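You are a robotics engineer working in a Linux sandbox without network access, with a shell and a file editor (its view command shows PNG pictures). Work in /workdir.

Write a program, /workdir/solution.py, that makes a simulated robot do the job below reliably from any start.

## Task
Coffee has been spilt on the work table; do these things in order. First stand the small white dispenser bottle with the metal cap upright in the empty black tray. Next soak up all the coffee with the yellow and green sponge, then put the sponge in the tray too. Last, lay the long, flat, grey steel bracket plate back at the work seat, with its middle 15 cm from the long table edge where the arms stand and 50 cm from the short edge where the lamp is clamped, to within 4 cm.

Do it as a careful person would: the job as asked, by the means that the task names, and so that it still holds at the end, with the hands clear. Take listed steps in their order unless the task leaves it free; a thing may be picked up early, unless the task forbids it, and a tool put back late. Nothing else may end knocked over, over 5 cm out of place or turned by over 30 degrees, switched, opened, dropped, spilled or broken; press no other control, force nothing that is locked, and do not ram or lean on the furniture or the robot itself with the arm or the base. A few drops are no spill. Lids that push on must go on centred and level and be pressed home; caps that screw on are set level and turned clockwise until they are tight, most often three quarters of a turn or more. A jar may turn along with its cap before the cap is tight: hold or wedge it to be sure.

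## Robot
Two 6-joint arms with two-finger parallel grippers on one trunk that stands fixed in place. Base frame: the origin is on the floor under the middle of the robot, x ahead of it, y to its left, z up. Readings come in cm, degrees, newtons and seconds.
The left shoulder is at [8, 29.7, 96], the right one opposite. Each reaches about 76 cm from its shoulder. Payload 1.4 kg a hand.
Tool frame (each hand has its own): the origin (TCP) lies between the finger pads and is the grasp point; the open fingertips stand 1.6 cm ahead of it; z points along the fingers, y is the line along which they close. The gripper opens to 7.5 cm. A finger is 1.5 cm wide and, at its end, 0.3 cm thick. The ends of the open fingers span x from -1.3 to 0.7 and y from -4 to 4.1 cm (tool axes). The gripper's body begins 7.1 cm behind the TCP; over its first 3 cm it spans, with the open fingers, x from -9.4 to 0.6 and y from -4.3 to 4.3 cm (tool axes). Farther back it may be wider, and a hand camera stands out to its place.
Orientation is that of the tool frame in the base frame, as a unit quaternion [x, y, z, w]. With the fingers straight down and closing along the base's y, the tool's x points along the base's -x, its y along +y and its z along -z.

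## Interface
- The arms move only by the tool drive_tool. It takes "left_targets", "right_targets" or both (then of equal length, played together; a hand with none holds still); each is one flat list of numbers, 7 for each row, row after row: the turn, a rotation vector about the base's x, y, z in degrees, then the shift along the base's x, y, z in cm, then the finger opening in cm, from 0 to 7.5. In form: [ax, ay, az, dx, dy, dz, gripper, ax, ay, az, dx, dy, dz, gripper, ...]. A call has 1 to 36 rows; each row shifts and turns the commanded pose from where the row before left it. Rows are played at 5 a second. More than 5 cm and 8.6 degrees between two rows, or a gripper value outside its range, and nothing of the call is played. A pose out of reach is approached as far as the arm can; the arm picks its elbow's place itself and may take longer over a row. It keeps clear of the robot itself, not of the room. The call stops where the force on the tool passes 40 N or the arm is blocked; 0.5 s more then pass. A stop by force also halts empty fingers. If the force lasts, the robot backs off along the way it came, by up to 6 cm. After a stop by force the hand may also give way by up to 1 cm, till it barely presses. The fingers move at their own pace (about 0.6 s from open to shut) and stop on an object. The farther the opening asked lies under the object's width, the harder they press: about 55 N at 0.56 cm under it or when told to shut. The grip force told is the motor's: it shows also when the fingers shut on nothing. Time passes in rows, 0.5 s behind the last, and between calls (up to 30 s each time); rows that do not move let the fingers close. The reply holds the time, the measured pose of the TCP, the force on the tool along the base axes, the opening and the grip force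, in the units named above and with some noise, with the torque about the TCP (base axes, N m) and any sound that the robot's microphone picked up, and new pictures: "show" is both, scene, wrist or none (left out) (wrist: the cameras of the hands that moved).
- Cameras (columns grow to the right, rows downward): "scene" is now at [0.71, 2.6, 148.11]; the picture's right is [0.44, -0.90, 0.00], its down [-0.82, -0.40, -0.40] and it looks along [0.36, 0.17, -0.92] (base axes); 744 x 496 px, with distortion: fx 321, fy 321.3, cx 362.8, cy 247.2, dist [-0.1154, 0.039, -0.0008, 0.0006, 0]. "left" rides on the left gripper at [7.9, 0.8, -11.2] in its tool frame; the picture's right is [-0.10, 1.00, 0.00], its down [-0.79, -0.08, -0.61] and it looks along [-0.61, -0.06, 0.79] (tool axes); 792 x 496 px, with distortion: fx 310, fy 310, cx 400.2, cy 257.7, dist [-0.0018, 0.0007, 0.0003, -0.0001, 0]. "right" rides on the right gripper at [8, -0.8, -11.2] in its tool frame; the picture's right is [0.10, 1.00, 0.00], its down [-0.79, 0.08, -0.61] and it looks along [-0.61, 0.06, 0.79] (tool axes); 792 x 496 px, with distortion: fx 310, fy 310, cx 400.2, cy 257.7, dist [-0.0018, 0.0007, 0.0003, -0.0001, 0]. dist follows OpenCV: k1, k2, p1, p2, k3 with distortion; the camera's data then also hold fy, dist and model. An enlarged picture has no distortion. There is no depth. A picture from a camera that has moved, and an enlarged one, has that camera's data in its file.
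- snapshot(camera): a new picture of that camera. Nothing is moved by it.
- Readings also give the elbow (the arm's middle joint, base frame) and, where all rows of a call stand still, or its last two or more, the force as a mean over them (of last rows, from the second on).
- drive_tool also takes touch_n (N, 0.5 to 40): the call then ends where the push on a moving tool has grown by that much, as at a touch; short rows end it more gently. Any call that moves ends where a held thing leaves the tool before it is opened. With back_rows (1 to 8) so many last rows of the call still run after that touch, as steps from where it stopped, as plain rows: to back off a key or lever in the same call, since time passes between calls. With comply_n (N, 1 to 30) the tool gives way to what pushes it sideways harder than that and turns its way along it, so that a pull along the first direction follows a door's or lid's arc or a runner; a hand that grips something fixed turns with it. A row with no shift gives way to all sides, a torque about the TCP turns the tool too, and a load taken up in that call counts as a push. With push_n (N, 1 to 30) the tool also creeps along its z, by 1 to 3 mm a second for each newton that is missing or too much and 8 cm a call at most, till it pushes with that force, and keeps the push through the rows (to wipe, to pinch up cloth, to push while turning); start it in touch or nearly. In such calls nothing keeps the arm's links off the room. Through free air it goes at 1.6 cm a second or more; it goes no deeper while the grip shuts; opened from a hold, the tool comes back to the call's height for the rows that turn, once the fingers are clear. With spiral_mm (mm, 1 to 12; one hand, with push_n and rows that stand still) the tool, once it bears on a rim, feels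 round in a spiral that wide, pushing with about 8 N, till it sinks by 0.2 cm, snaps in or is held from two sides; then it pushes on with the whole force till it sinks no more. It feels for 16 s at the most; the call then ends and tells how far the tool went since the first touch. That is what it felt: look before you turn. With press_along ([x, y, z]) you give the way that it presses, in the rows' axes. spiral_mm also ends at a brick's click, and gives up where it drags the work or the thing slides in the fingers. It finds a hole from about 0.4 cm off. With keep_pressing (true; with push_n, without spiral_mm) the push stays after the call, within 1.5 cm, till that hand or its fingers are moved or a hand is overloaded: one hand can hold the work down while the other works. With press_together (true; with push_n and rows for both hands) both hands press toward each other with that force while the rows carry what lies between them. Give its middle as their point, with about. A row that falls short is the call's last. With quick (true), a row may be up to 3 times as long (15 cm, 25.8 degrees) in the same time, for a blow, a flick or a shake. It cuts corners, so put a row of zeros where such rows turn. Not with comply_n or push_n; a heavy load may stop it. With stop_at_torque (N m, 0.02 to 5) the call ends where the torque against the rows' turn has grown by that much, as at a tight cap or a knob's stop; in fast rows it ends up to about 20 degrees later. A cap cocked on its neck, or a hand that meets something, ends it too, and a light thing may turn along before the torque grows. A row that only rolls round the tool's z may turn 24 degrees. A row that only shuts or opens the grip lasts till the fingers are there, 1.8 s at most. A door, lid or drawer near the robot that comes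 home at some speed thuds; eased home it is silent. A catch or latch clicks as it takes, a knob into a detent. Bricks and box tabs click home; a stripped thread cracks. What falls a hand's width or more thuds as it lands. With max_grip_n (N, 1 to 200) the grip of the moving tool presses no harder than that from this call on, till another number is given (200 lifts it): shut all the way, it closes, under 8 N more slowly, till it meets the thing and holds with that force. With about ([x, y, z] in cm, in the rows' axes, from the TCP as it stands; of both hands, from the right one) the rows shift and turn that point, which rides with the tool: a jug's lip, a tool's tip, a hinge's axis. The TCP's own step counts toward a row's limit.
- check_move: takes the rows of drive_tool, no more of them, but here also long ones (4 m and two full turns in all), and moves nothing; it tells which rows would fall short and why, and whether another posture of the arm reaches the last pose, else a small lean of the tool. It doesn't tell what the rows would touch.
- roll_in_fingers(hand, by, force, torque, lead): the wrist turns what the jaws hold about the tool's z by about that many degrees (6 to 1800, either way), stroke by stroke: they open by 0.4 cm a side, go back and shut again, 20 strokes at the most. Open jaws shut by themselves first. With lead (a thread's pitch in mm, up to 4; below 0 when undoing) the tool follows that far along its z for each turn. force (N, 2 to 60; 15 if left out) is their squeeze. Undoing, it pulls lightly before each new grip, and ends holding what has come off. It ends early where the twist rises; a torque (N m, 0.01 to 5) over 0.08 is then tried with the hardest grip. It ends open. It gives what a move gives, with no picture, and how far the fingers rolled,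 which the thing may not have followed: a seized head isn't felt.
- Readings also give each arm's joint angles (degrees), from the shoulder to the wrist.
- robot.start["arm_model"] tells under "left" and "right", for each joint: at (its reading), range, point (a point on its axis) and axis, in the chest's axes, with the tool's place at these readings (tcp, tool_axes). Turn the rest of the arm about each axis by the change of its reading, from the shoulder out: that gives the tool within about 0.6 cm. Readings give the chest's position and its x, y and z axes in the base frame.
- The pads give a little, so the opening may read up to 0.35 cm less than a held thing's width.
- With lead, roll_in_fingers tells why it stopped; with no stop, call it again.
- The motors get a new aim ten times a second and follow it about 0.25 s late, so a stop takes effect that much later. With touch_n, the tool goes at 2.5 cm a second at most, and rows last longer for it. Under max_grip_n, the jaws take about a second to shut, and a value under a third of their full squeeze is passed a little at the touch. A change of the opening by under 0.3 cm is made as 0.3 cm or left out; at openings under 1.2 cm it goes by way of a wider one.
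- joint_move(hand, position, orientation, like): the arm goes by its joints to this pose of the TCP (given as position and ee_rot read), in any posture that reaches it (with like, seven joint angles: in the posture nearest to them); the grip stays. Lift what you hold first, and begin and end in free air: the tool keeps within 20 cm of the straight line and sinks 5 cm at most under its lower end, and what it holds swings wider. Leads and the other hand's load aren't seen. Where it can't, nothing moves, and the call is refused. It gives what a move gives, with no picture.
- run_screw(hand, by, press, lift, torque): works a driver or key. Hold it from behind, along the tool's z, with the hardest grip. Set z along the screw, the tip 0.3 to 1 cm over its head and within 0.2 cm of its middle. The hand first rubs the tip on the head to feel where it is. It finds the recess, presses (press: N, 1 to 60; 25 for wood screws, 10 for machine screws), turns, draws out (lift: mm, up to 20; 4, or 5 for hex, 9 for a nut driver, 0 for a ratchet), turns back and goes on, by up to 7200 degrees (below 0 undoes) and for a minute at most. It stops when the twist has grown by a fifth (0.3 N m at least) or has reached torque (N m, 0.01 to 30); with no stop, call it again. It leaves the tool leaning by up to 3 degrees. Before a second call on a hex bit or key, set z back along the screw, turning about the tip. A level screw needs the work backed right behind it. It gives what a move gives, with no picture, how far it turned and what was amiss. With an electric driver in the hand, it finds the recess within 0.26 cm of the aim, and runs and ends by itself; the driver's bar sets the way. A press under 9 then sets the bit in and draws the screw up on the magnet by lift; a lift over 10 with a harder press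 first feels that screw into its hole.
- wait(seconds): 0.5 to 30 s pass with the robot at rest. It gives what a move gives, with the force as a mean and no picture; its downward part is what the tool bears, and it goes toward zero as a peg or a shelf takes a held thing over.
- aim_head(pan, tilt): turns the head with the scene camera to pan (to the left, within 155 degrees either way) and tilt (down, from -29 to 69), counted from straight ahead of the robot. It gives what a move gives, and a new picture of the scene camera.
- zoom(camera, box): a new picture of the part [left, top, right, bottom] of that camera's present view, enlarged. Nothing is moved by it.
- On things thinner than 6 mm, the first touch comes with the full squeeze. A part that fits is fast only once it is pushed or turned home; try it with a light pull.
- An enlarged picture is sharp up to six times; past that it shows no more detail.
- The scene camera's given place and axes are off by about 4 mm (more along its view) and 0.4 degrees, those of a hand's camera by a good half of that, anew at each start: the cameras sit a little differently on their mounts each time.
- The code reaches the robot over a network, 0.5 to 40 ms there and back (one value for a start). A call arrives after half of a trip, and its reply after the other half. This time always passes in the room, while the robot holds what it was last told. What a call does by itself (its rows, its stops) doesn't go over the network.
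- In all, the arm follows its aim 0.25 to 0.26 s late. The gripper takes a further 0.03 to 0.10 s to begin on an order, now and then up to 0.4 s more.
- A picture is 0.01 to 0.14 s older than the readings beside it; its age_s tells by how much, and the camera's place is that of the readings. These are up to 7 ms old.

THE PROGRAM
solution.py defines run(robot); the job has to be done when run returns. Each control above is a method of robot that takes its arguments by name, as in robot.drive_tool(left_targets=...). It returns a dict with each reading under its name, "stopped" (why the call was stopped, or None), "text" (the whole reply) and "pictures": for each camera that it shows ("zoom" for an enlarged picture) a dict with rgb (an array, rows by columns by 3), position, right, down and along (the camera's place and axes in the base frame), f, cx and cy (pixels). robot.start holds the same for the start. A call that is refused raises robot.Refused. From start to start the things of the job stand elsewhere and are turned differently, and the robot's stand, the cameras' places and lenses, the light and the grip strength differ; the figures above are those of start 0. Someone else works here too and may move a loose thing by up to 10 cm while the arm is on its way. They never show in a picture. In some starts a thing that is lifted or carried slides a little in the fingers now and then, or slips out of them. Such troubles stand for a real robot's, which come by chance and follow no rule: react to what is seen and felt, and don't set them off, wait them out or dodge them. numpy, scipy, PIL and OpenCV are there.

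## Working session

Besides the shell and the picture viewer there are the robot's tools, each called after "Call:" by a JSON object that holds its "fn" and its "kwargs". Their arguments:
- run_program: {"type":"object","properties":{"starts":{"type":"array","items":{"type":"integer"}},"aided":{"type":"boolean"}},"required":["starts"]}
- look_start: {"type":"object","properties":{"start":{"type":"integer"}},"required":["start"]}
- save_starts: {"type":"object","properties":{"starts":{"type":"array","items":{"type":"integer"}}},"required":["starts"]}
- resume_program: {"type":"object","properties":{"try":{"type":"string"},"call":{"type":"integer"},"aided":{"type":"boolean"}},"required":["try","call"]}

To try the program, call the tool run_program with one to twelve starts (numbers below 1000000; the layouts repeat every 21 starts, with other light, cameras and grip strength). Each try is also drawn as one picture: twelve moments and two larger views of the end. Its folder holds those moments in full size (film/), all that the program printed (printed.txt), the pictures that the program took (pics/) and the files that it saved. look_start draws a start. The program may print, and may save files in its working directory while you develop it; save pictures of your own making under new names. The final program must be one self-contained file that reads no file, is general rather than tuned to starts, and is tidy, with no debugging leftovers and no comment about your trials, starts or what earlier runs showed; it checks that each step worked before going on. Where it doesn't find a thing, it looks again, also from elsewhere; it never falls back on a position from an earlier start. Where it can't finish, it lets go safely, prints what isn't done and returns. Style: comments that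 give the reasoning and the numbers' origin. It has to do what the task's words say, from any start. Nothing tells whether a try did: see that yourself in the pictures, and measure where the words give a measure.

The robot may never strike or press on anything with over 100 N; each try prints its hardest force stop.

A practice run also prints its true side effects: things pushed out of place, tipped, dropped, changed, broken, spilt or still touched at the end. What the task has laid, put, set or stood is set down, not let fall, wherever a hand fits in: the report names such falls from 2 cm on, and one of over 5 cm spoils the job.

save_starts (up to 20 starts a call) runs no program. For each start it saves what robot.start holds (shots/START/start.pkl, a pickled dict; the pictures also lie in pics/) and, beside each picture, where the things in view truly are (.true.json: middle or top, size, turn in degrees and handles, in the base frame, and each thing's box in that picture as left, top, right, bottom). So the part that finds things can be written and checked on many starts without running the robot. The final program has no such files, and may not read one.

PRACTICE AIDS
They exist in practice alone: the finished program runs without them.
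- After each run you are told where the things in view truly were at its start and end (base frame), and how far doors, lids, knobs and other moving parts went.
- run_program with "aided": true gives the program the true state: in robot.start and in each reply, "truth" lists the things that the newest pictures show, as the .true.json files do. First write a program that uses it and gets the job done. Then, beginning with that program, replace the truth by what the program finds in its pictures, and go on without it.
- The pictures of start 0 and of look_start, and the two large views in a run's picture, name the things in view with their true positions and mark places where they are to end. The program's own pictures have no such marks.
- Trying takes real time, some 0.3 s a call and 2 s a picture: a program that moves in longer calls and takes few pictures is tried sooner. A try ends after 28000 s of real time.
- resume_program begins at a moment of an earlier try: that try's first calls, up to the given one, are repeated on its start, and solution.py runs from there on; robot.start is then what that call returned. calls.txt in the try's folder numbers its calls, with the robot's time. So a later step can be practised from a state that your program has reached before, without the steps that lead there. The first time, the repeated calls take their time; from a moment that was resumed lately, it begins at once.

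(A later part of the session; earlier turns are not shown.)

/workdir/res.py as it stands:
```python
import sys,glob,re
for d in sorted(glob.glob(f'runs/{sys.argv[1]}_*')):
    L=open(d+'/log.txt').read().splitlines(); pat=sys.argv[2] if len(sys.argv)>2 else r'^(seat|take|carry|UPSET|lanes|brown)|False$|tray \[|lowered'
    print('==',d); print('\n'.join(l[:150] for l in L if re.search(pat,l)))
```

View /workdir/v/a.png

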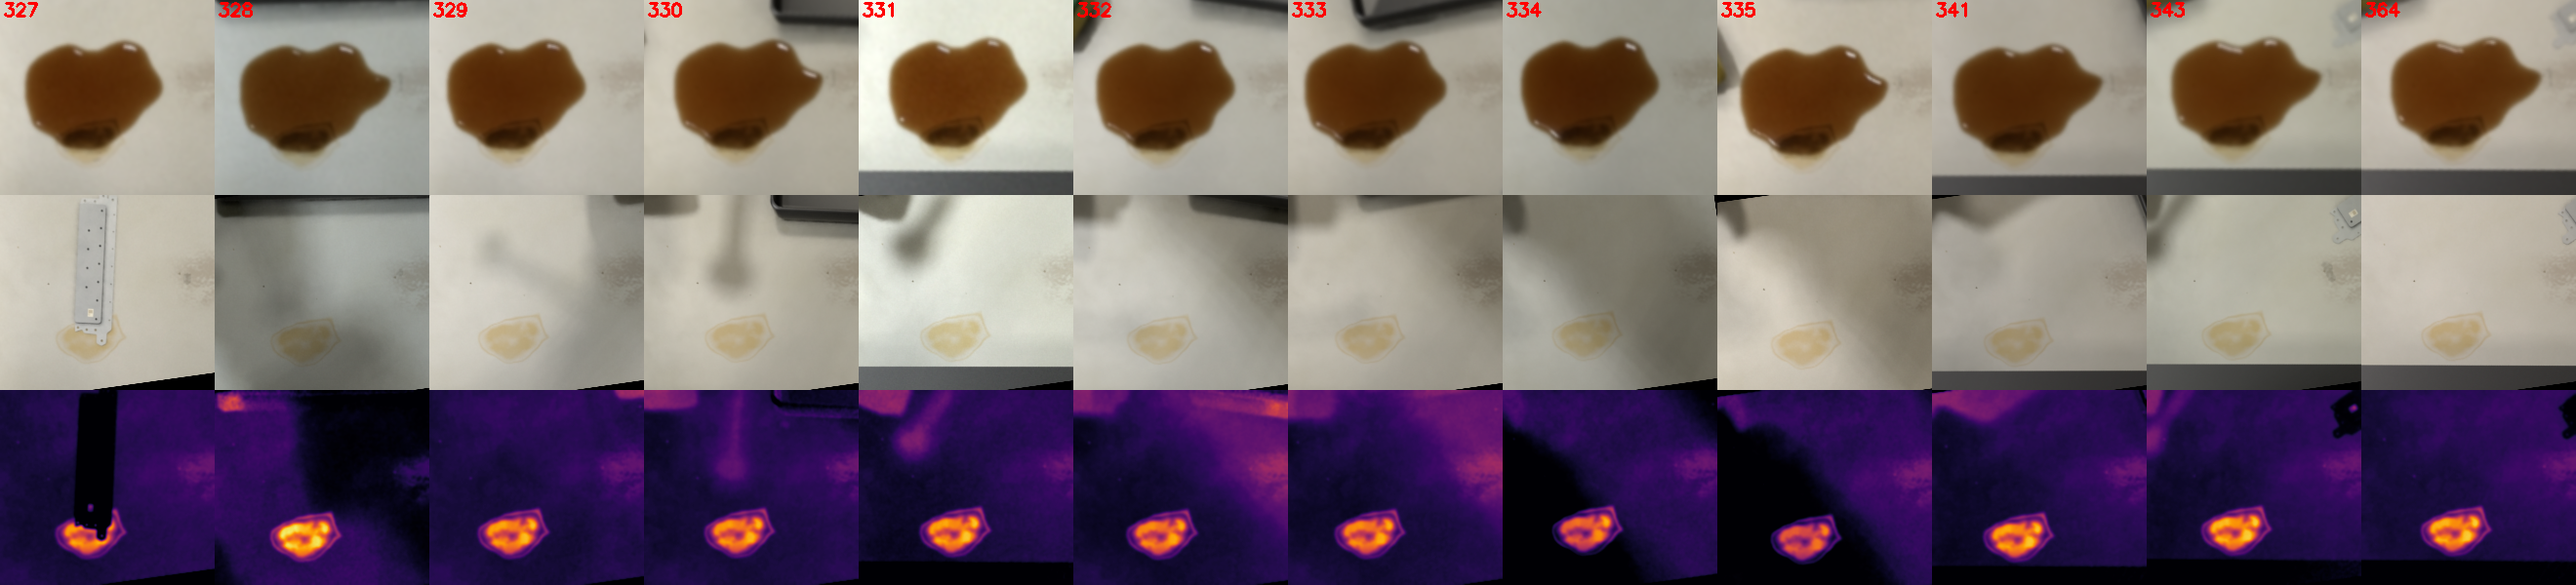

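```bash
cd /workdir; ls runs/035_start333 runs/035_start333/film; cat runs/035_start333/log.txt | cut -c1-170 | head -220
```

```text
runs/035_start333:
calls.txt
film
film.png
log.txt
pics
printed.txt
solution.py

runs/035_start333/film:
00_0s.png
01_24s.png
02_50s.png
03_77s.png
04_126s.png
05_157s.png
06_195s.png
07_242s.png
08_300s.png
09_391s.png
10_482s.png
11_579s.png
    . r 5 [ 26.1 -37.   95. ] [-0.3 -0.2  0.7  0.3 -0.1  0. ] 7.5 [3.9, -0.2, 2.0]
    . l 1 [31.4 34.8 94.6] [-0.1  0.8 -0.1 -0.2 -0.1 -0.4] 7.5 [-0.3, -0.4, -1.5]
    . l 9 [57.9 30.1 95.4] [-0.3 -0.7 -0.2 -0.1  0.1  0.4] 7.5 [-12.4, 1.1, -4.8]
    . r 3 [ 29.5 -41.3  95. ] [-0.3 -0.   0.5 -0.2  0.2  0. ] 7.5 [-4.4, 1.7, -1.4]
    . r 1 [ 29.5 -41.3  95. ] [-0.3 -0.   0.4 -0.2  0.2  0. ] 7.5 [-3.0, 2.0, -1.2]
    . r 4 [ 19.7 -46.3  95. ] [-0.   0.3 -0.1  0.2 -0.2 -0. ] 7.5 [2.6, -2.8, 0.6]
    . l 13 [34.7 60.4 95.2] [ 0.3 -0.5 -0.   0.  -0.3  0.2] 7.5 [-7.3, -9.1, -4.5]
seat [33.4 21. ]
  fit lamp 0.69
found lamp [ 49.9 -25.5  74.9] 0
  fit bottle scene 0.85
found bottle [38.8 -0.3 75.1] -5
  fit tray scene 0.86
found tray [51.9 15.8 74.3] 12
  fit sponge scene 0.96
found sponge [49.3 37.1 75. ] 149
found bracket [25.6  1.7 74.7] -40
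take bottle left 35
    . l 20 [39.2  5.1 87.6] [ 0.1 -0.4  0.4 -0.1  0.2  0.2] 7.5 [-6.1, 2.0, 0.1]
    . l 1 [39.2  5.1 87.6] [ 0.1 -0.4  0.4 -0.1  0.2  0.2] 7.5 [-4.2, 1.3, -1.3]
  fit bottle left 0.81
  sight -0.05 [ 0.1 -1.5 -0.7  0.3 -1.8  0.6]
  off 9.0 0.36
    . l 4 [39.   2.2 86.4] [-0.   0.  -0.2 -0.3  0.3  0.2] 7.5 [1.2, 1.8, -0.8]
    . l 1 [39.3  1.9 86.2] [-0.   0.  -0.2  0.  -0.   0. ] 7.5 [-4.0, 3.2, 0.0]
  fit bottle left 0.85
  sight -0.06 [-0.1  0.1  0.1 -0.  -0.1 -0. ]
  off 6.9 -0.01
    . l 2 [39.4  0.9 85.4] [-0.3 -0.3  0.   0.2 -0.1  0.3] 7.5 [-0.5, 1.6, 1.3]
    . l 1 [39.4  1.  85.2] [-0.2 -0.1 -0.   0.2 -0.1  0.1] 7.5 [-0.2, 0.6, 1.2]
    . l 1 [39.3  1.  85. ] [-0.1 -0.1 -0.1  0.1 -0.1 -0.1] 7.5 [0.3, 0.6, 1.8]
  fit bottle left 0.84
  sight -0.05 [-0.1  0.  -0.7 -0.1  0.   0. ]
  off 5.5 -0.15
    . l 6 [38.7 -1.8 80.3] [ 0.5  0.4  0.  -0.3  0.3 -0.3] 7.5 [-3.8, 2.4, 1.4]
    . l 1 [39.1 -2.1 80.5] [-0.1 -0.3  0.   0.2 -0.1 -0.1] 7.5 [-2.5, 2.3, 0.5]
  fit bottle left 0.78
  sight None [-0.2 -0.2  1.  -0.1 -0.   0. ]
  off 0.0 -0.26
  at [-0.14  0.03  0.97 -0.26  0.05  0.1 ]
    . l 3 [39.  -2.1 80.5] [ 0.  -0.2  0.   0.1 -0.1 -0.1] 5.58 [-2.4, 2.3, 0.6]
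  bias [ 0.1 -1.3]
    . l 6 [38.6 -1.7 82.9] [ 1.4  1.7  0.1 -0.4  0.4 -1.8] 5.58 [3.5, -3.3, -5.0]
    . l 3 [39.  -2.  84.7] [0.6 0.1 0.2 0.  0.  0. ] 5.58 [6.4, -4.2, -3.5]
  fit bottle left 0.6
  sight None False
  fit bottle left 0.47
  sight None False
carry bottle [57.8 17.1 75.4] 102
    . l 3 [40.2 -1.  85. ] [ 0.7 -0.1 -0.3 -0.1 -0.4  0.3] 5.58 [5.3, -4.0, -1.9]
    . l 3 [41.6  0.5 84.8] [ 1.  -0.2 -0.4 -0.2 -0.4  0.1] 5.58 [3.8, -1.9, -3.0]
    . l 3 [43.   2.  84.8] [ 1.1  0.1 -0.5 -0.3 -0.3 -0. ] 5.58 [-0.8, 0.2, -3.8]
    . l 3 [44.4  3.5 84.8] [ 1.8 -0.2 -0.4 -0.3 -0.4 -0. ] 5.58 [3.3, -2.4, -2.7]
    . l 3 [45.7  5.  84.8] [ 1.6  0.4 -0.4 -0.5 -0.3 -0. ] 5.58 [-0.8, -0.2, -3.7]
    . l 3 [46.9  6.5 84.9] [ 2.   0.3 -0.5 -0.7 -0.3  0.1] 5.58 [0.2, 0.6, -3.0]
    . l 3 [48.6  7.8 85.5] [ 1.9 -0.4 -0.4 -0.5 -0.5  0.6] 5.58 [-4.3, 2.3, -1.9]
    . l 3 [50.   9.2 85.2] [ 2.  -0.3 -0.6 -0.5 -0.5  0.2] 5.58 [-3.4, 0.8, -1.1]
    . l 3 [51.6 10.6 85. ] [ 1.9 -0.1 -0.7 -0.4 -0.6  0. ] 5.58 [-4.3, 1.8, -2.2]
    . l 3 [53.1 12.1 85. ] [ 2.1 -0.2 -0.7 -0.4 -0.7  0. ] 5.58 [-5.9, 2.1, -2.0]
    . l 3 [54.5 13.4 85.1] [ 2.   0.3 -0.6 -0.4 -0.8  0.1] 5.58 [-4.3, 3.1, 0.2]
    . l 3 [56.  14.8 85. ] [ 1.9  0.5 -0.6 -0.3 -0.9 -0. ] 5.58 [-10.3, 3.5, -1.1]
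    . l 3 [57.5 16.2 85. ] [ 2.2  0.9 -0.8 -0.3 -0.9 -0.1] 5.58 [-10.4, 2.8, -2.2]
  fit tray scene 0.65
  tray [-0.   0.  -0.8 -0.1 -0.2 -0.5]
  fit bottle left 0.79
  sight None [-0.3  0.1 -0.   0.1  0.2  0. ]
    . l 3 [57.6 15.2 85.1] [ 2.   1.  -0.5 -0.2 -0.5  0. ] 5.58 [-6.3, 3.1, -2.5]
    . l 2 [57.6 15.4 84.5] [ 0.9  0.6  0.1 -0.1 -0.3 -0.6] 5.58 [5.8, -2.3, -2.4]
    . l 1 [57.6 15.9 84.4] [ 0.3  0.8  0.5 -0.1  0.2 -0.7] 5.58 [-1.3, -0.1, -2.8]
    . l 2 [57.8 15.6 85.2] [-0.5 -0.3 -0.1  0.  -0.1  0.1] 5.58 [9.6, -2.9, -1.7]
    . l 1 [57.8 15.8 85.1] [-0.4 -0.3  0.1  0.1  0.1  0.4] 5.58 [8.8, -3.9, -3.4]
    . l 1 [57.7 15.7 85. ] [-0.1 -0.1 -0.1 -0.1  0.   0.7] 5.58 [-8.4, 2.2, -1.9]
    . l 1 [57.8 15.6 85. ] [-0.3 -0.3 -0.2  0.  -0.1  1.1] 5.58 [-5.5, 1.2, -1.3]
    . l 1 [57.8 15.7 85. ] [-0.  -0.5  0.1  0.1  0.   1.5] 5.58 [-10.3, 4.2, -2.0]
    . l 1 [57.8 15.7 84.5] [ 0.2 -0.1 -0.   0.   0.1  1.5] 5.58 [-4.1, 0.0, -0.7]
    . l 1 [57.9 15.6 84.4] [ 0.1 -0.1 -0.   0.1 -0.1  1.7] 5.58 [-0.4, 0.4, 0.0]
    . l 1 [57.8 15.7 84.1] [ 0.  -0.   0.2  0.   0.   1.8] 5.58 [-0.5, -0.3, -0.8]
    . l 1 [57.7 15.7 83.6] [ 0.1  0.1  0.2 -0.   0.1  1.7] 5.58 [-1.0, 0.0, -0.7]
    . l 1 [57.8 15.7 83.2] [ 0.1  0.1  0.2  0.  -0.   1.8] 5.58 [0.0, -0.1, 0.7]
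    . l 1 [57.7 15.7 82.8] [-0.   0.2 -0.2 -0.1  0.   1.7] 5.58 [0.4, 0.7, 0.0]
    . l 1 [57.8 15.7 82.4] [-0.1 -0.3 -0.1  0.1 -0.   1.8] 5.58 [2.6, -0.7, 0.5]
    . l 1 [57.8 15.6 82.1] [-0.1 -0.2 -0.2  0.  -0.1  1.8] 5.58 [0.9, 0.0, 0.6]
    . l 1 [57.7 15.7 81.6] [-0.1 -0.2 -0.1 -0.   0.   1.7] 5.58 [1.6, -0.3, 0.6]
    . l 1 [57.6 15.7 81. ] [ 0.1  0.3 -0.  -0.2  0.   1.5] 5.58 [-3.8, 1.0, -0.2]
    . l 1 [57.8 15.7 80.9] [ 0.1 -0.   0.1  0.  -0.   1.8] 5.58 [-3.5, 2.2, 0.4]
    . l 1 [57.9 15.6 80.9] [-0.  -0.2  0.   0.1 -0.   2.3] 5.58 [-0.5, 0.5, 1.5]
    . l 1 [58.2 15.7 80.9] [-0.4 -0.9  0.1  0.4 -0.   2.7] 5.58 [-4.0, 1.4, 1.8]
    . l 1 [58.2 15.6 80.9] [-0.3 -0.9  0.   0.4 -0.1  3. ] 5.58 [-4.6, 1.8, 3.9]
    . l 1 [58.1 15.4 80.9] [-0.3 -0.9  0.   0.4 -0.3  3.4] 5.58 [5.8, -0.9, 3.6]
    . l 1 [58.2 15.5 80.9] [-0.4 -1.1 -0.   0.4 -0.2  3.8] 5.58 [6.0, -2.4, 5.2]
  lowered 75.4 2.3 [6.0, -2.4, 5.2]
    . l 2 [57.5 15.7 81. ] [ 0.1  0.6  0.  -0.2  0.   1.6] 5.58 [-2.5, 1.7, -1.7]
    . l 3 [56.9 15.9 80.8] [ 0.7  2.1  0.  -0.9  0.3  1.4] 7.49 [0.3, 0.9, -1.6]
    . l 11 [51.2 15.  89.3] [ 1.1  3.  -0.6 -0.9  0.4  1. ] 7.49 [4.5, -0.4, -1.0]
    . l 17 [33.9 60.9 97.1] [ 0.1  1.6 -0.6 -0.8  0.2  2.1] 7.49 [-5.0, -7.4, -2.6]
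  fit bottle scene 0.29
  fit bottle scene 0.86
found bottle [57.1 16.7 75.3] 12
  fit tray scene 0.78
found tray [51.9 15.8 74.4] 12
  fit sponge scene 0.96
found sponge [49.3 37.1 75. ] 149
found bracket [25.6  1.7 74.7] -40
  fit sponge scene 0.95
found sponge [49.3 37.2 75. ] 149
  fit tray scene 0.78
found tray [51.9 15.8 74.4] 12
  fit bottle scene 0.27
  fit bottle scene 0.86
found bottle [57.1 16.8 75.3] 12
found bracket [25.6  1.7 74.7] -40
take sponge left 10
    . l 11 [47.  38.3 88.4] [ 1.9  0.9  0.1 -1.   0.3  2.1] 7.49 [-8.8, -1.6, -1.1]
    . l 1 [47.  38.2 88.4] [ 1.9  0.7 -0.  -1.   0.3  2.1] 7.49 [-4.8, -1.2, 0.0]
    . l 4 [48.  38.  86.4] [ 0.4  0.1 -0.3  0.   0.   0.1] 7.49 [-3.4, -1.1, 0.3]
  fit sponge left 0.97
  sight -0.08 [-0.9 -1.  -0.5  0.7 -0.5 -0. ]
  off 9.0 -0.18
    . l 3 [49.2 37.7 84.1] [ 0.6 -0.5 -0.3  0.3  0.3  0.4] 7.49 [-0.2, 0.8, 1.3]
    . l 1 [49.  37.3 83.5] [ 0.  -0.  -0.4  0.1 -0.1 -0.1] 7.49 [-1.3, 0.8, 1.0]
  fit sponge left 0.97
  sight -0.07 [-0.  -0.  -0.4 -0.1 -0.2  0. ]
  off 6.4 -0.16
    . l 4 [49.4 36.8 80.6] [-0.2 -0.2 -0.2  0.  -0.  -0.1] 7.49 [-1.8, 0.6, 2.0]
  fit sponge left 0.97
  sight -0.07 [-0.  -0.1  0.1 -0.  -0.  -0. ]
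  off 3.4 -0.01
    . l 2 [49.5 36.7 79.3] [-0.2 -0.1 -0.4 -0.  -0.  -0. ] 7.49 [-6.2, 1.1, 1.5]
  fit sponge left 0.97
  sight -0.08 [ 0. -0. -0. -0. -0.  0.]
  off 2.0 -0.02
    . l 2 [49.7 36.5 78. ] [-0.3  0.  -0.5  0.  -0.  -0.1] 7.49 [-3.0, 1.9, 1.7]
    . l 1 [49.7 36.4 77.9] [-0.2 -0.1 -0.3  0.  -0.1 -0.2] 7.49 [1.2, 1.2, 1.2]
  fit sponge left 0.97
  sight -0.1 [ 0.3 -0.1 -0.1 -0.   0.1  0.1]
  off 0.7 0.09
    . l 1 [50.  36.4 77.6] [-0.5 -0.3  0.3  0.1 -0.1  0.1] 7.49 [0.2, 0.2, 1.7]
    . l 1 [49.8 36.4 77.3] [-0.2  0.1  0.2 -0.  -0.1 -0.1] 7.49 [-5.6, -0.9, 1.7]
  fit sponge left 0.97
  sight None [-0.  -0.   0.  -0.1 -0.  -0.1]
  off 0.0 0.06
  at [ 0.18 -0.1  -0.11 -0.03  0.1   0.03]
    . l 3 [49.7 36.4 77.3] [-0.   0.2  0.1 -0.1 -0.1 -0.1] 4.11 [-3.3, 1.2, 1.1]
  bias [ 0.3 -0.5]
    . l 6 [49.  36.3 79.9] [-0.3  1.9  0.1 -0.8 -0.2 -1.6] 4.1 [0.5, 0.5, -2.2]
    . l 3 [49.8 36.5 81.5] [ 0.   0.5  0.2 -0.1 -0.   0. ] 4.1 [-3.7, 0.1, -1.6]
lanes 20 0.858 165
    . l 3 [47.4 35.3 82. ] [ 0.2 -0.1 -0.1  0.3  0.   0.4] 4.1 [7.8, 1.6, -2.4]
    . l 3 [44.6 34.1 81.8] [ 0.3 -0.3 -0.4  0.3  0.1  0.2] 4.1 [0.5, -0.2, -0.5]
    . l 3 [42.  32.8 81.6] [ 0.3 -0.4 -0.2  0.4  0.1  0.1] 4.1 [1.1, 1.5, -0.8]
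    . l 3 [39.3 31.6 81.6] [ 0.3 -0.2 -0.3  0.4  0.1  0.1] 4.1 [5.4, 1.0, -2.5]
    . l 3 [36.5 30.4 81.6] [ 0.4 -0.2 -0.2  0.4  0.1  0.1] 4.1 [4.0, 1.4, -0.8]
    . l 3 [33.8 29.1 81.6] [ 0.5 -0.4 -0.3  0.4  0.1  0. ] 4.1 [-1.7, 1.1, -0.7]
    . l 3 [32.5 27.1 81.6] [ 0.5 -0.4 -0.3  0.5  0.1  0.1] 4.1 [3.4, -0.2, -1.7]
    . l 3 [31.1 25.1 81.5] [ 0.5 -0.3 -0.3  0.5  0.1 -0. ] 4.1 [3.3, 0.9, -0.5]
    . l 3 [29.9 23.1 81.6] [ 0.5 -0.5 -0.3  0.6  0.1  0.1] 4.1 [3.8, -0.4, -1.1]
    . l 3 [30.6 19.8 81.6] [ 0.5 -0.9 -0.3  0.3  0.1  0.1] 4.1 [-3.5, 2.6, 1.1]
    . l 3 [31.6 16.4 81.5] [ 0.4 -0.9 -0.2  0.5  0.1  0. ] 4.1 [-4.3, 3.2, -0.2]
    . l 4 [32.1 15.7 79.1] [ 0.3 -1.  -0.3  0.7 -0.   0.3] 4.1 [-0.4, 1.5, 1.9]
    . l 2 [31.5 15.8 78.7] [ 0.4 -0.3  0.   0.1  0.1 -0.1] 4.1 [2.0, -1.0, -0.7]
    . l 3 [31.6 15.8 77.4] [ 0.3 -0.4  0.   0.1  0.   0.3] 4.11 [1.6, -1.4, 3.6]
  wipe 0.5 0.35 [1.6, -1.4, 3.6] [0.1 0.  0.1]
    . l 2 [31.5 15.4 77.2] [ 1.5 -0.2  0.1 -0.2  0.7  0.2] 4.11 [-2.8, 3.7, 5.3]
  wipe 1.5 0.49 [-2.8, 3.7, 5.3] [-0.2  0.7 -0.1]
    . l 2 [31.5 14.8 77. ] [ 2.8  0.1  0.4 -0.4  1.3  0.2] 4.11 [-3.5, 4.6, 5.9]
  wipe 2.8 0.56 [-3.5, 4.6, 5.9] [-0.4  1.3 -0.3]
    . l 2 [31.6 14.1 77. ] [ 3.3  0.5  0.3 -0.5  1.6  0.2] 4.11 [-2.7, 5.2, 6.3]
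  wipe 3.3 0.56 [-2.7, 5.2, 6.3] [-0.5  1.6 -0.3]
    . l 2 [31.9 13.  77. ] [ 3.4  0.5  0.3 -0.5  1.6  0.3] 4.11 [-2.5, 5.3, 3.4]
  wipe 3.5 0.53 [-2.5, 5.3, 3.4] [-0.5  1.6 -0.3]
    . l 2 [31.7 12.9 77. ] [ 3.  -0.9  0.4  0.5  1.1  0.2] 4.11 [3.5, 2.0, 7.4]
  wipe 3.1 0.5 [3.5, 2.0, 7.4] [ 0.5  1.1 -0.3]
    . l 2 [31.4 12.7 77. ] [ 1.9 -2.8  0.5  1.3  0.6  0.2] 4.11 [3.7, 3.3, 3.5]
  wipe 3.4 0.49 [3.7, 3.3, 3.5] [ 1.3  0.6 -0.3]
    . l 3 [31.5 13.2 77. ] [-0.4 -2.5  0.4  1.  -0.7  0.2] 4.11 [2.8, -3.1, 2.4]
  wipe 2.5 0.6 [2.8, -3.1, 2.4] [ 1.  -0.7 -0.3]
    . l 3 [31.8 14.1 77. ] [-3.  -1.8 -0.2  0.7 -1.7  0.3] 4.11 [1.1, -4.5, 2.5]
  wipe 3.5 0.57 [1.1, -4.5, 2.5] [ 0.7 -1.7 -0.3]
    . l 3 [31.9 16.3 77. ] [-2.8 -1.9 -0.   0.8 -1.6  0.3] 4.11 [2.0, -4.9, 2.4]
  wipe 3.3 0.56 [2.0, -4.9, 2.4] [ 0.8 -1.6 -0.3]
    . l 2 [31.9 17.5 77. ] [-2.6 -2.2 -0.   1.  -1.5  0.3] 4.11 [1.8, -4.3, 1.9]
  wipe 3.4 0.55 [1.8, -4.3, 1.9] [ 1.  -1.5 -0.3]
    . l 2 [31.7 18.7 77. ] [-2.4 -2.1 -0.   1.  -1.4  0.2] 4.13 [2.7, -3.3, 2.1]
  wipe 3.2 0.56 [2.7, -3.3, 2.1] [ 1.  -1.4 -0.3]
    . l 3 [32.  20.5 76.9] [-2.9 -1.7 -0.3  0.8 -1.5  0.2] 4.11 [1.4, -4.7, 4.0]
  wipe 3.3 0.56 [1.4, -4.7, 4.0] [ 0.8 -1.5 -0.4]
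    . l 3 [32.4 22.6 76.9] [-2.4 -1.7 -0.1  0.7 -1.3  0.2] 4.11 [0.9, -3.9, 3.3]
  wipe 2.9 0.62 [0.9, -3.9, 3.3] [ 0.7 -1.3 -0.4]
    . l 3 [32.8 24.6 76.9] [-2.5 -1.5 -0.2  0.6 -1.3  0.2] 4.11 [1.3, -4.5, 3.6]
  wipe 2.9 0.67 [1.3, -4.5, 3.6] [ 0.6 -1.3 -0.4]
    . l 2 [33.  25.6 76.8] [-2.2 -0.9 -0.2  0.1 -1.1  0.2] 4.11 [-4.2, -3.0, 5.3]
  wipe 2.3 0.81 [-4.2, -3.0, 5.3] [ 0.1 -1.1 -0.5]
    . l 2 [33.4 26.2 76.8] [-2.5 -0.  -0.3 -0.3 -1.3  0.3] 4.11 [-3.9, -3.4, 5.0]
  wipe 2.5 0.93 [-3.9, -3.4, 5.0] [-0.3 -1.3 -0.5]
    . l 2 [33.3 26.3 76.8] [-3.  -2.1 -0.3  1.  -1.6  0.4] 4.1 [1.8, -4.8, 5.8]
  wipe 3.6 0.88 [1.8, -4.8, 5.8] [ 1.  -1.6 -0.5]
    . l 2 [33.  26.6 76.9] [-3.5 -4.3 -0.3  2.1 -1.6  0.4] 4.11 [3.3, -3.3, 4.2]
  wipe 5.6 0.53 [3.3, -3.3, 4.2] [ 2.1 -1.6 -0.4]
    . l 3 [32.5 26.2 77. ] [-0.2 -4.4  0.1  2.1 -0.1  0.2] 4.11 [5.5, 0.9, 2.5]
  wipe 4.4 0.37 [5.5, 0.9, 2.5] [ 2.1 -0.1 -0.3]
    . l 3 [31.4 24.8 77. ] [ 1.1 -3.3  0.2  1.5  0.3  0.1] 4.11 [3.9, 1.5, 0.4]
  wipe 3.5 0.35 [3.9, 1.5, 0.4] [ 1.5  0.3 -0.3]
    . l 3 [30.6 23.  77. ] [ 1.4 -2.2  0.4  0.7  0.5  0.1] 4.11 [-1.7, 2.7, 3.0]
  wipe 2.6 0.45 [-1.7, 2.7, 3.0] [ 0.7  0.5 -0.3]
    . l 3 [30.2 21.2 77. ] [ 2.1 -1.7  0.4  0.4  0.8  0.1] 4.11 [-1.5, 4.7, 5.7]
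  wipe 2.7 0.55 [-1.5, 4.7, 5.7] [ 0.4  0.8 -0.3]
    . l 3 [30.1 19.5 76.9] [ 2.6 -1.4  0.5  0.3  1.1  0.1] 4.11 [-2.7, 4.3, 5.9]
  wipe 2.9 0.6 [-2.7, 4.3, 5.9] [ 0.3  1.1 -0.4]
    . l 3 [29.9 18.  76.9] [ 3.8 -1.3  0.5  0.2  1.6  0.2] 4.1 [-2.1, 7.0, 8.2]
  wipe 4.0 0.5 [-2.1, 7.0, 8.2] [ 0.2  1.6 -0.4]
    . l 3 [29.6 16.1 77. ] [ 4.2 -1.1  0.4 -0.1  1.7  0.2] 4.11 [-1.0, 4.7, 5.8]
  wipe 4.4 0.34 [-1.0, 4.7, 5.8] [-0.1  1.7 -0.3]
    . l 3 [29.2 15.1 78. ] [ 1.7  0.5  0.1 -0.5  0.7 -0.8] 4.11 [0.6, 0.2, -4.5]
    . l 2 [29.7 14.2 78.8] [-0.3  0.  -0.1 -0.1 -0.2  0. ] 4.11 [-0.7, 0.9, -3.4]
    . l 3 [30.2 13.8 77.8] [-1.  -1.  -0.1  0.5 -0.6  0.8] 4.11 [-0.6, 0.4, 1.8]
  wipe 1.5 0.49 [-0.6, 0.4, 1.8] [ 0.5 -0.6  0.5]
    . l 3 [30.3 15.1 77.4] [-2.2 -1.  -0.1  0.5 -1.3  0.6] 4.11 [1.6, -3.2, -0.7]
  wipe 2.4 0.62 [1.6, -3.2, -0.7] [ 0.5 -1.3  0.1]
    . l 3 [30.4 17.1 77.3] [-2.4 -1.  -0.1  0.6 -1.3  0.6] 4.11 [1.1, -4.0, 1.5]
  wipe 2.6 0.73 [1.1, -4.0, 1.5] [ 0.6 -1.3 -0. ]
```

```bash
cd /workdir; cat src/p5_task.py
```

```text
# ------------------------------------------------------------------------------------- the job

BEND, PRESS = 3.3, 7.0          # while wiping: the wrist's bend in degrees (3 N of drag), and the most force
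TRIES = 8                       # for each step


class Job:
    def __init__(self, robot):
        self.robot, self.table = robot, Table()
        self.arms = {hand: Arm(robot, hand) for hand in BASES}
        self.head = self.scene = None          # the head's angles, and the scene camera's data there
        self.area = None                       # the part of the table that is searched
        # The arm that holds something, what it holds, and the tool's pose in that thing's frame.
        self.arm = self.held = self.grip = None
        self.skew = None                       # how that thing seemed tilted and raised when it stood level
        self.bias = None                       # what the hand's readings add to the scene camera's places
        self.depth = None                      # how far the wiping hand's command lies under its way
        self.sweeps = 0                        # how often all of the spill has been wiped over
        self.track = []                        # the poses that the sponge has truly had on the table
        self.regripped = False                 # whether the sponge has been taken anew for what was left

    # ----------------------------------------------------------------------------- moving about

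    def travel(self, arm, goal):
        laden = arm is self.arm
        way = self.table.way(arm.hand, arm.goal, goal, *((self.held, self.grip) if laden else ()))
        if way is None:
            raise Upset("the %s hand has no free way" % arm.hand)
        try:
            arm.glide(*way) if laden else arm.move(*way, pace=3.0)
        except Blocked:
            self.table.caution += 1.0
            raise

    def park(self):
        for hand, pose in PARKED.items():
            if length(self.arms[hand].goal, pose) > 0.1:
                self.travel(self.arms[hand], pose)

    # ---------------------------------------------------------------------------------- looking

    def turn_head(self, pan=8, tilt=58):
        """The scene camera's view; by default all of the work area lies in it."""
        if self.head != (pan, tilt):
            self.head, self.scene = (pan, tilt), self.robot.aim_head(pan=pan, tilt=tilt)["pictures"]["scene"]
        return View(self.robot, "scene", self.scene, self.area)

    def table_edge(self, heads, area, axis, contrast):
        for head in heads:
            place = straight_edge(TopView(self.turn_head(*head).pic, area, 0.25), axis, contrast)
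            if place is not None:
                return place
        raise Failed("an edge of the table is not to be seen")

    def measure_table(self):
        """Finds the two edges that the work seat is measured from."""
        right, left = self.arms["right"], self.arms["left"]
        # The lamp's place is not known yet. Drawn in along itself first, the arm swings inside it.
        x, y, _ = right.pose[:3, 3] - BASES["right"]
        right.move(outstretched("right", np.degrees(np.arctan2(y, x)), 21), pace=3)
        # The stand may hide the near edge. It shows to the stand's left once the upper arm leans forward.
        left.move(shift(z=95 - left.goal[2, 3]) @ left.goal, outstretched("left", 0, 52, 25), pace=3)
        # Only the first stretch counts, as the edge curves in farther on. The floor there is dark.
        self.table.near = self.table_edge([(70, 60), (50, 62), (85, 55)], (5, 32, 50, 68), 0, 0.8)
        self.park()
        # The rounded rim lies in shade, which makes the bright top seem to end 0.5 cm early.
        self.table.right = self.table_edge([(8, 58), (-15, 58), (-30, 50)], (26, 90, -50, -12), 1, 0.35) - 0.5
        self.area = (self.table.near - 2, 78, self.table.right, 52)          # as far as the arms reach
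        LOG("seat", self.table.seat[:2, 3].round(1))

    def viewpoints(self):
        """The scene camera in three directions, then each hand's camera on the near and the far table."""
        for head in ((8, 58), (-12, 52), (25, 52)):
            yield self.turn_head(*head)
        for stance, (hand, heading) in itertools.product(((21, 0, 95), (42, 45, 112)),
                                                         (("left", -15), ("right", 35))):
            arm = self.arms[hand]
            self.travel(arm, outstretched(hand, heading, *stance))
            yield View(self.robot, hand, arm.camera(), self.area)
            self.park()

    def survey(self, needed, others=("tray", "bottle", "sponge", "bracket")):
        """Finds the needed things anew, and the others as far as they are to be seen."""
        self.park()
        missing = list(dict.fromkeys([*needed, *others]))
        for view in self.viewpoints():
            for name in missing[:]:
                found = view.find(name, self.table.things.get(name))
                if found is None:
                    continue
                missing.remove(name)
                if name == "puddle":
                    self.table.spill = self.table.wet = found
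                else:
                    self.table.things[name] = resting(name, found)
                    LOG("found", name, found[:3, 3].round(1), round(yaw_of(found)))
            if not missing:
                return self.park()
        if set(needed) & set(missing):
            raise Failed("not to be found: " + ", ".join(missing))

    def sight(self, arm, name, guess, reach, turns=(-4, 0, 4)):
        """The thing's pose as the hand's camera sees it, in the frame of the readings, or None."""
        view = View(self.robot, arm.hand, arm.camera(), None)
        pic = view.close_up(name, guess, reach + 0.5, apply(arm.pose, grid([-1, 1], [-5, 5], [FINGERTIP])))
        # The camera sits some millimetres off on its mount; the open fingertips show by how much.
        offset = fingertip_offset(pic, arm.pose, arm.width) if arm is not self.arm else None
        if offset is not None:
            arm.offsets.append(offset)
        pic["position"] = pic["position"] - np.median(arm.offsets or 0) * arm.pose[:3, 1]
        # Little of the outline shows from close by, but within 1 cm there is little to match by chance.
        hidden = behind_gripper(pic, arm.pose, arm.width)
        pose = view.confirm(name, pic, guess, turns, reach, hidden, 0.12 if reach <= 1 else 0.0)
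        LOG("  sight", offset and round(offset, 2), pose is not None and difference(guess, pose).round(1))
        if pose is None or apart(pose, guess) > reach + 2 or length(pose, guess) > 7:
            return None
        return pose

    def tray_stayed(self):
        """Looks past the laden arm whether the tray is still where it was; notes where it is."""
        view, before = self.turn_head(), self.table.things["tray"]
        pic = view.close_up("tray", before, 11)
        hidden = behind_arm(pic, self.arm.hand, self.arm.pose)
        for turns, reach in (((0,), 1), (range(-30, 31, 3), 11)):
            pose = view.confirm("tray", pic, before, turns, reach, hidden)
            if pose is not None:
                LOG("  tray", difference(before, pose).round(1))
                if length(pose, before) < 1:
                    return True
                self.table.things["tray"] = resting("tray", pose)
                return False
        raise Upset("the tray is no longer to be seen")

    # ---------------------------------------------------------------------------------- handling

    def close_in(self, arm, name, grip):
        """Brings the open fingers round the thing, checking its place at each step. Returns its pose."""
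        def go(pose, back, reach=1.0):
            """The thing's pose as seen from so far back, and how far it lies off the fingers' middle."""
            arm.move(pose @ grip @ shift(z=-back), pace=1.0)
            arm.settle(0.2 if back <= clear else 0.5)
            pose = self.sight(arm, name, pose, reach)
            if pose is None:
                raise Upset("the %s is no longer where it was" % name)
            LOG("  off", round(back, 1), apply(inverse(arm.pose), (pose @ grip)[:3, 3])[1].round(2))
            return pose, abs(apply(inverse(arm.pose), (pose @ grip)[:3, 3])[1])

        play = (arm.opening - SIZES[name][1]) / 2
        clear = next((back for back in np.arange(0, HOVER, 0.1) if gaps_to(
            [(np.eye(4), SIZES[name])], apply(grip, [[0.7, 0, FINGERTIP - back]]))[0] > 0.8), HOVER)
        pose, _ = go(self.table.things[name], HOVER, 2.5)
        if clear < 5:
            pose, _ = go(pose, clear + 3)
        for _ in range(6):          # centre the fingers while their tips are still clear of it
            pose, off = go(pose, clear)
            if off < play / 4:
                break
        if name != "bracket":
            # A fingertip that bore down 2 cm on the sponge's edge would flip it, so the steps are shorter.
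            for back in [clear - 1.4, clear - 2.7] if name == "sponge" else [clear - 1.4]:
                pose, off = go(pose, max(back, 0.0))
                if off > play:
                    raise Upset("a fingertip would land on the " + name)
            pose, _ = go(pose, 0.0)
            if apart(arm.pose, pose @ grip) > 1.8:          # the pads would be on its rounded corners
                raise Upset("the fingers do not get round the " + name)
        return pose

    def take(self, name, takes):
        """Grips the thing in the first of these ways and lifts it."""
        _, hand, grip = next(takes, (None, None, None))
        if hand is None:
            raise Failed("no hand has room to take the " + name)
        arm, hold = self.arms[hand], HOLD[name]
        arm.opening = hold.wide
        LOG("take", name, arm.hand, round(np.degrees(np.arccos(-grip[2, 2]))))
        self.table.misses.append(self.table.things[name] @ grip)          # until it has come off
        self.travel(arm, self.table.things[name] @ grip @ shift(z=-HOVER))
        pose = self.close_in(arm, name, grip)
        if name == "bracket":          # both fingertips have to bear on the table
            arm.lower()
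        LOG("  at", difference(arm.pose, pose @ grip).round(2))
        arm.fingers(hold.narrow, hold.force)
        arm.hold = hold
        to_thing = inverse(resting(name, pose, upright(self.table.things[name])))
        self.arm, self.held, self.skew, self.grip = arm, name, to_thing @ pose, to_thing @ arm.pose
        # Most of the gap between hand and scene camera is alike all over the table, unless it was moved.
        gap = (pose - self.table.things[name])[:2, 3]
        self.bias = 0.7 * gap * (np.linalg.norm(gap) < 2)
        LOG("  bias", self.bias.round(1))
        if not arm.holds():
            raise Upset("the %s is not in the fingers" % name)
        self.table.misses.pop()
        self.lift()

    def lift(self):
        """Brings what is held to the height at which it is carried."""
        thing = self.arm.goal @ inverse(self.grip)
        self.arm.move(lifted(resting(self.held, thing) @ self.grip), pace=0.7)
        self.arm.settle(0.5)

    def note_slide(self):
        """Sees how a rigid thing now sits in the fingers, since it may have slid."""
        arm = self.arm
        expected = arm.pose @ inverse(self.grip) @ self.skew
        for drop in {"bottle": (0, 3), "bracket": (0,), "sponge": ()}[self.held]:
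            pose = self.sight(arm, self.held, shift(z=-drop) @ expected, 2.5, (0,))
            if pose is not None:
                self.grip = self.skew @ inverse(pose) @ arm.pose
                if pose[2, 3] < expected[2, 3] - 0.5:
                    self.lift()
                return

    def carry(self, places):
        """Carries what is held to the best of these places, and holds it over that."""
        arm, name = self.arm, self.held
        self.note_slide()
        for _, place in self.table.ranked(arm.hand, name, arm.goal, self.grip, places):
            if self.table.way(arm.hand, arm.goal, lifted(place @ self.grip), name, self.grip):
                LOG("carry", name, place[:3, 3].round(1), round(yaw_of(place)))
                self.travel(arm, lifted(place @ self.grip))
                return place
        raise Upset("there is no way to a place for the " + name)

    def set_down(self, place):
        arm = self.arm
        self.note_slide()
        arm.move(shift(*self.bias, LIFT) @ place @ self.grip, pace=0.7)
        arm.settle(0.5)
        self.let_go()

    def put(self):
        """Takes what is held to where it belongs."""
        for _ in range(3):
            place = self.carry(self.table.destinations(self.held))
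            if self.held == "bracket" or self.tray_stayed():
                return self.set_down(place)
        raise Upset("the tray does not stay in its place")

    def let_go(self):
        """Lowers the hand until what it may hold is borne, opens it and backs away."""
        arm, wide = self.arm, HOLD[self.held].wide
        arm.hold = None
        if arm.width > 0.1:          # empty fingers stay shut, lest they knock over what they have lost
            if arm.squeeze > 1.5:
                pressed = arm.lower()
                LOG("  lowered", round(arm.pose[2, 3] - self.grip[2, 3], 2), round(pressed, 1), arm.force)
                arm.move(shift(z=pressed) @ arm.goal, within=8)          # else the freed hand would jump down
            arm.fingers(wide)
        self.table.things[self.held] = resting(self.held, arm.pose @ inverse(self.grip))
        self.arm = self.held = self.grip = None
        arm.move(arm.pose @ shift(z=-HOVER), pace=1.0)
        arm.opening = wide

    def recover(self):
        """After an upset: sets down what is still held at a free place, and takes the hands clear."""
        if self.held:
            hold = self.arm.hold = HOLD[self.held]
            self.arm.fingers(hold.narrow, hold.force)          # lets the fingers come to rest
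            if self.arm.holds():
                self.grip = shift(z=1.5) @ self.grip          # it may hang lower than it did
                self.lift()
                self.set_down(self.carry(self.table.stops(self.held, self.arm.pose)))
            else:
                self.let_go()
        for arm in self.arms.values():
            for _ in range(3):
                if self.table.room(arm.hand, [arm.pose])[0] < 1:
                    arm.move(arm.pose @ shift(z=-3), pace=1.0)

    # ----------------------------------------------------------------------------------- wiping

    def rub(self, way, times):
        """Wipes along the way and back so many times, and lifts the sponge again."""
        arm = self.arm
        self.travel(arm, lifted(way[0]))
        way = [shift(*self.bias) @ pose for pose in way]
        for leg in [way, way[::-1]] * times:
            # The dragged sponge trails the hand; set down afresh, it gets right to the way's end.
            arm.move(shift(z=1.5) @ leg[0], pace=0.7)
            arm.settle(0.3)
            for pose in itertools.chain(leg[:1], *(stages(a, b, 2.2) for a, b in zip(leg, leg[1:]))):
                arm.move(shift(z=-self.depth) @ pose, pace=0.8, within=7)
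                self.track.append(shift(*-self.bias) @ arm.pose @ inverse(self.grip))
                # The sponge drags as hard as it is pressed. Pressed hard, it would trail its way by
                # many centimetres, so the depth is held where the wrist's bend and the force are small.
                bend = np.linalg.norm(difference(pose, arm.pose)[:2])
                too_deep = max(0.15 * (bend - BEND), 0.08 * (arm.force[2] - PRESS))
                self.depth = np.clip(self.depth - np.clip(too_deep, -0.15, 0.5), -1.0, 1.5)
                LOG("  wipe", round(bend, 1), round(self.depth, 2), arm.force, difference(pose, arm.pose)[3:].round(1))
        self.lift()

    def dab(self, spots, pad):
        """Rubs each group of these spots with short strokes."""
        while len(spots):
            near = np.linalg.norm(spots - spots[0], axis=1) < 4
            yaw = yaw_of(self.arm.goal @ inverse(self.grip))
            way = self.table.dab(self.arm.hand, self.grip, spots[near], pad, yaw)
            if way:
                LOG("dab", near.sum(), spots[near].mean(0)[:2].round(1), (way[-1] @ inverse(self.grip))[:2, 3].round(1), round(yaw_of(way[-1] @ inverse(self.grip))), under_sponge((way[-1] @ inverse(self.grip))[None], spots[near]).min().round(1))
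                self.rub(way, 3)
            spots = spots[~near]

    def leftovers(self):
        """Holds the sponge aside and returns the points where coffee is still to be seen."""
        view, spill = self.turn_head(), self.table.spill
        cols, rows = np.int32(project(view.pic, spill)).T
        self.carry([(pose, merit) for pose, merit in self.table.stops("sponge", self.table.seat)
                    if not behind_arm(view.pic, self.arm.hand, lifted(pose @ self.grip))[rows, cols].any()
                    and np.linalg.norm(spill - pose[:3, 3], axis=1).min() > 8])
        spots = view.drops(spill)
        # What lies on a thing is no coffee: the bracket has a tan label.
        spots = spots[gaps_to(self.table.obstacles("sponge"), spots) > 0.3]
        LOG("brown", len(spots), spots[::max(len(spots) // 3, 1), :2].round(1).tolist())
        return spots

    # ------------------------------------------------------------------------------------ steps

    def get_bearings(self):
        """Finds what stays where it is: the table's edges, the lamp and the coffee."""
        self.measure_table()
        self.survey(["lamp", "puddle"], ())
        return True

    def bring(self, name):
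        """One go at bringing a thing to its place; says whether it already is there."""
        if self.held != name:
            self.survey([name, "tray"])
            if self.table.in_place(name):
                return True
            self.take(name, self.table.takes(name))
        self.put()
        return False

    def wipe(self):
        """One go at soaking up the coffee; says whether it is gone."""
        self.survey(["sponge", "tray"])
        self.take("sponge", self.table.wiping_takes())
        self.depth = 0.2
        while self.sweeps < 2:          # the first leaves a film that is too pale to see
            way, _ = self.table.lanes(self.arm.hand, self.grip)
            if way is None:
                raise Upset("there is no room to wipe")
            LOG("lanes", len(way), round(_, 3), round(yaw_of(way[0] @ inverse(self.grip))))
            self.rub(way, 1)
            self.sweeps += 1
        # Such a film also stays where only the sponge's rim has come, so those spots are dabbed unseen.
        passes = (under_sponge(np.array(self.track), self.table.wet) > 0.7).sum(0)
        self.dab(self.table.wet[passes < 2], 0.0)
        for pad in (0.0, -0.3, -0.7, -1.0):          # ever closer to what the lanes swerved round
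            spots = self.leftovers()
            if not len(spots):
                return True
            self.dab(spots, pad)
        spots = self.leftovers()
        area = len(spots) * DROP_CELL ** 2
        # Another grip may get at what is left. After that, a mere drop shall not hold up the rest.
        if area > (1.5 if self.regripped else 0):
            self.table.wet, self.regripped = spots, True
            raise Upset("some coffee is left")
        if area:
            print("Not done: a drop of %.1f square cm is out of the sponge's reach." % area)
        return True

    def check(self):
        """One go at righting whatever has left its place since; says whether all is in place."""
        self.survey(["tray", *HOLD])
        wrong = [name for name in HOLD if not self.table.in_place(name)]
        if wrong:
            self.bring(wrong[0])
        return not wrong

    def repeat(self, step):
        """Does a step until it finds itself done."""
        upset = False
        for _ in range(TRIES):
            try:
                if upset:
                    self.recover()
                    upset = False
                if step():
                    return
            except Upset as reason:
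                print("Beginning the step again:", reason)
                LOG("UPSET", reason)
                upset = True
        raise Failed("it went wrong too often")

    def give_up(self):
        """Sets down what is held, if need be right where it is, and takes the hands clear."""
        for action in (self.recover, lambda: self.held and self.let_go(), self.park):
            try:
                action()
            except (Upset, self.robot.Refused) as reason:
                print("While letting go:", reason)


def run(robot):
    job = Job(robot)
    steps = {"finding the work seat, the lamp and the coffee": job.get_bearings,
             "standing the bottle in the tray": lambda: job.bring("bottle"),
             "soaking up the coffee": job.wipe,
             "putting the sponge in the tray": lambda: job.bring("sponge"),
             "laying the bracket at the work seat": lambda: job.bring("bracket"),
             "checking that all has stayed in place": job.check}
    for number, step in enumerate(steps.values()):
        try:
            job.repeat(step)
        except (Failed, robot.Refused) as reason:
            job.give_up()
            print("Stopped: %s. Not done: %s." % (reason, "; ".join(list(steps)[number:])))
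            return
    print("The job is done.")
```

```bash
cd /workdir; grep -v '^    \. ' runs/035_start333/log.txt | grep -v '  wipe' | grep -n -E 'dab|found tray|tray \[|take|brown|carry|lanes|lowered' ; grep -n -E '^dab' runs/035_start333/log.txt; python3 res.py 035 'zzz' | head -80
```

```text
7:found tray [51.9 15.8 74.3] 12
11:take bottle left 35
30:carry bottle [57.8 17.1 75.4] 102
32:  tray [-0.   0.  -0.8 -0.1 -0.2 -0.5]
35:  lowered 75.4 2.3 [6.0, -2.4, 5.2]
40:found tray [51.9 15.8 74.4] 12
47:found tray [51.9 15.8 74.4] 12
52:take sponge left 10
73:lanes 20 0.858 165
74:lanes 20 0.858 165
75:dab 71 [36.2 17.4] [33.2 16.4] -165 0.4
76:dab 33 [36.3 21.3] [34.8 23.3] -90 0.6
77:dab 2 [36.6 23.6] [36.6 25.1] -90 2.5
78:carry sponge [42.4 33.  75. ] -90
80:brown 0 []
81:carry sponge [47.  14.8 75.4] 102
83:  tray [-0.1 -0.  -2.7  2.5 -0.4 -0.2]
84:carry sponge [42.4 33.  75. ] 120
86:  tray [-0.1  0.3 -0.5  0.1 -0.1 -0.6]
87:  lowered 74.49 0.8 [-4.9, -0.1, 5.4]
91:found tray [54.7 15.5 74.3] 9
96:take sponge left 20
117:carry sponge [49.8 14.7 75.4] -171
119:  tray [ 0.   0.1  0.6 -0.1 -0.  -0.8]
120:  lowered 75.59 0.4 [-2.7, 1.0, 5.3]
124:found tray [54.7 15.5 74.3] 9
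131:found tray [54.7 15.5 74.3] 9
137:take bracket left 0
147:carry bracket [33.4 21.  75. ] -60
149:  lowered 74.75 0.7 [1.5, -0.7, 5.6]
152:found tray [54.7 15.5 74.3] 9
159:found tray [54.7 15.5 74.3] 9
381:dab 71 [36.2 17.4] [33.2 16.4] -165 0.4
449:dab 33 [36.3 21.3] [34.8 23.3] -90 0.6
518:dab 2 [36.6 23.6] [36.6 25.1] -90 2.5
== runs/035_start327

== runs/035_start328

== runs/035_start329

== runs/035_start330

== runs/035_start331

== runs/035_start332

== runs/035_start333

== runs/035_start334

== runs/035_start335

== runs/035_start341

== runs/035_start343

== runs/035_start364
```

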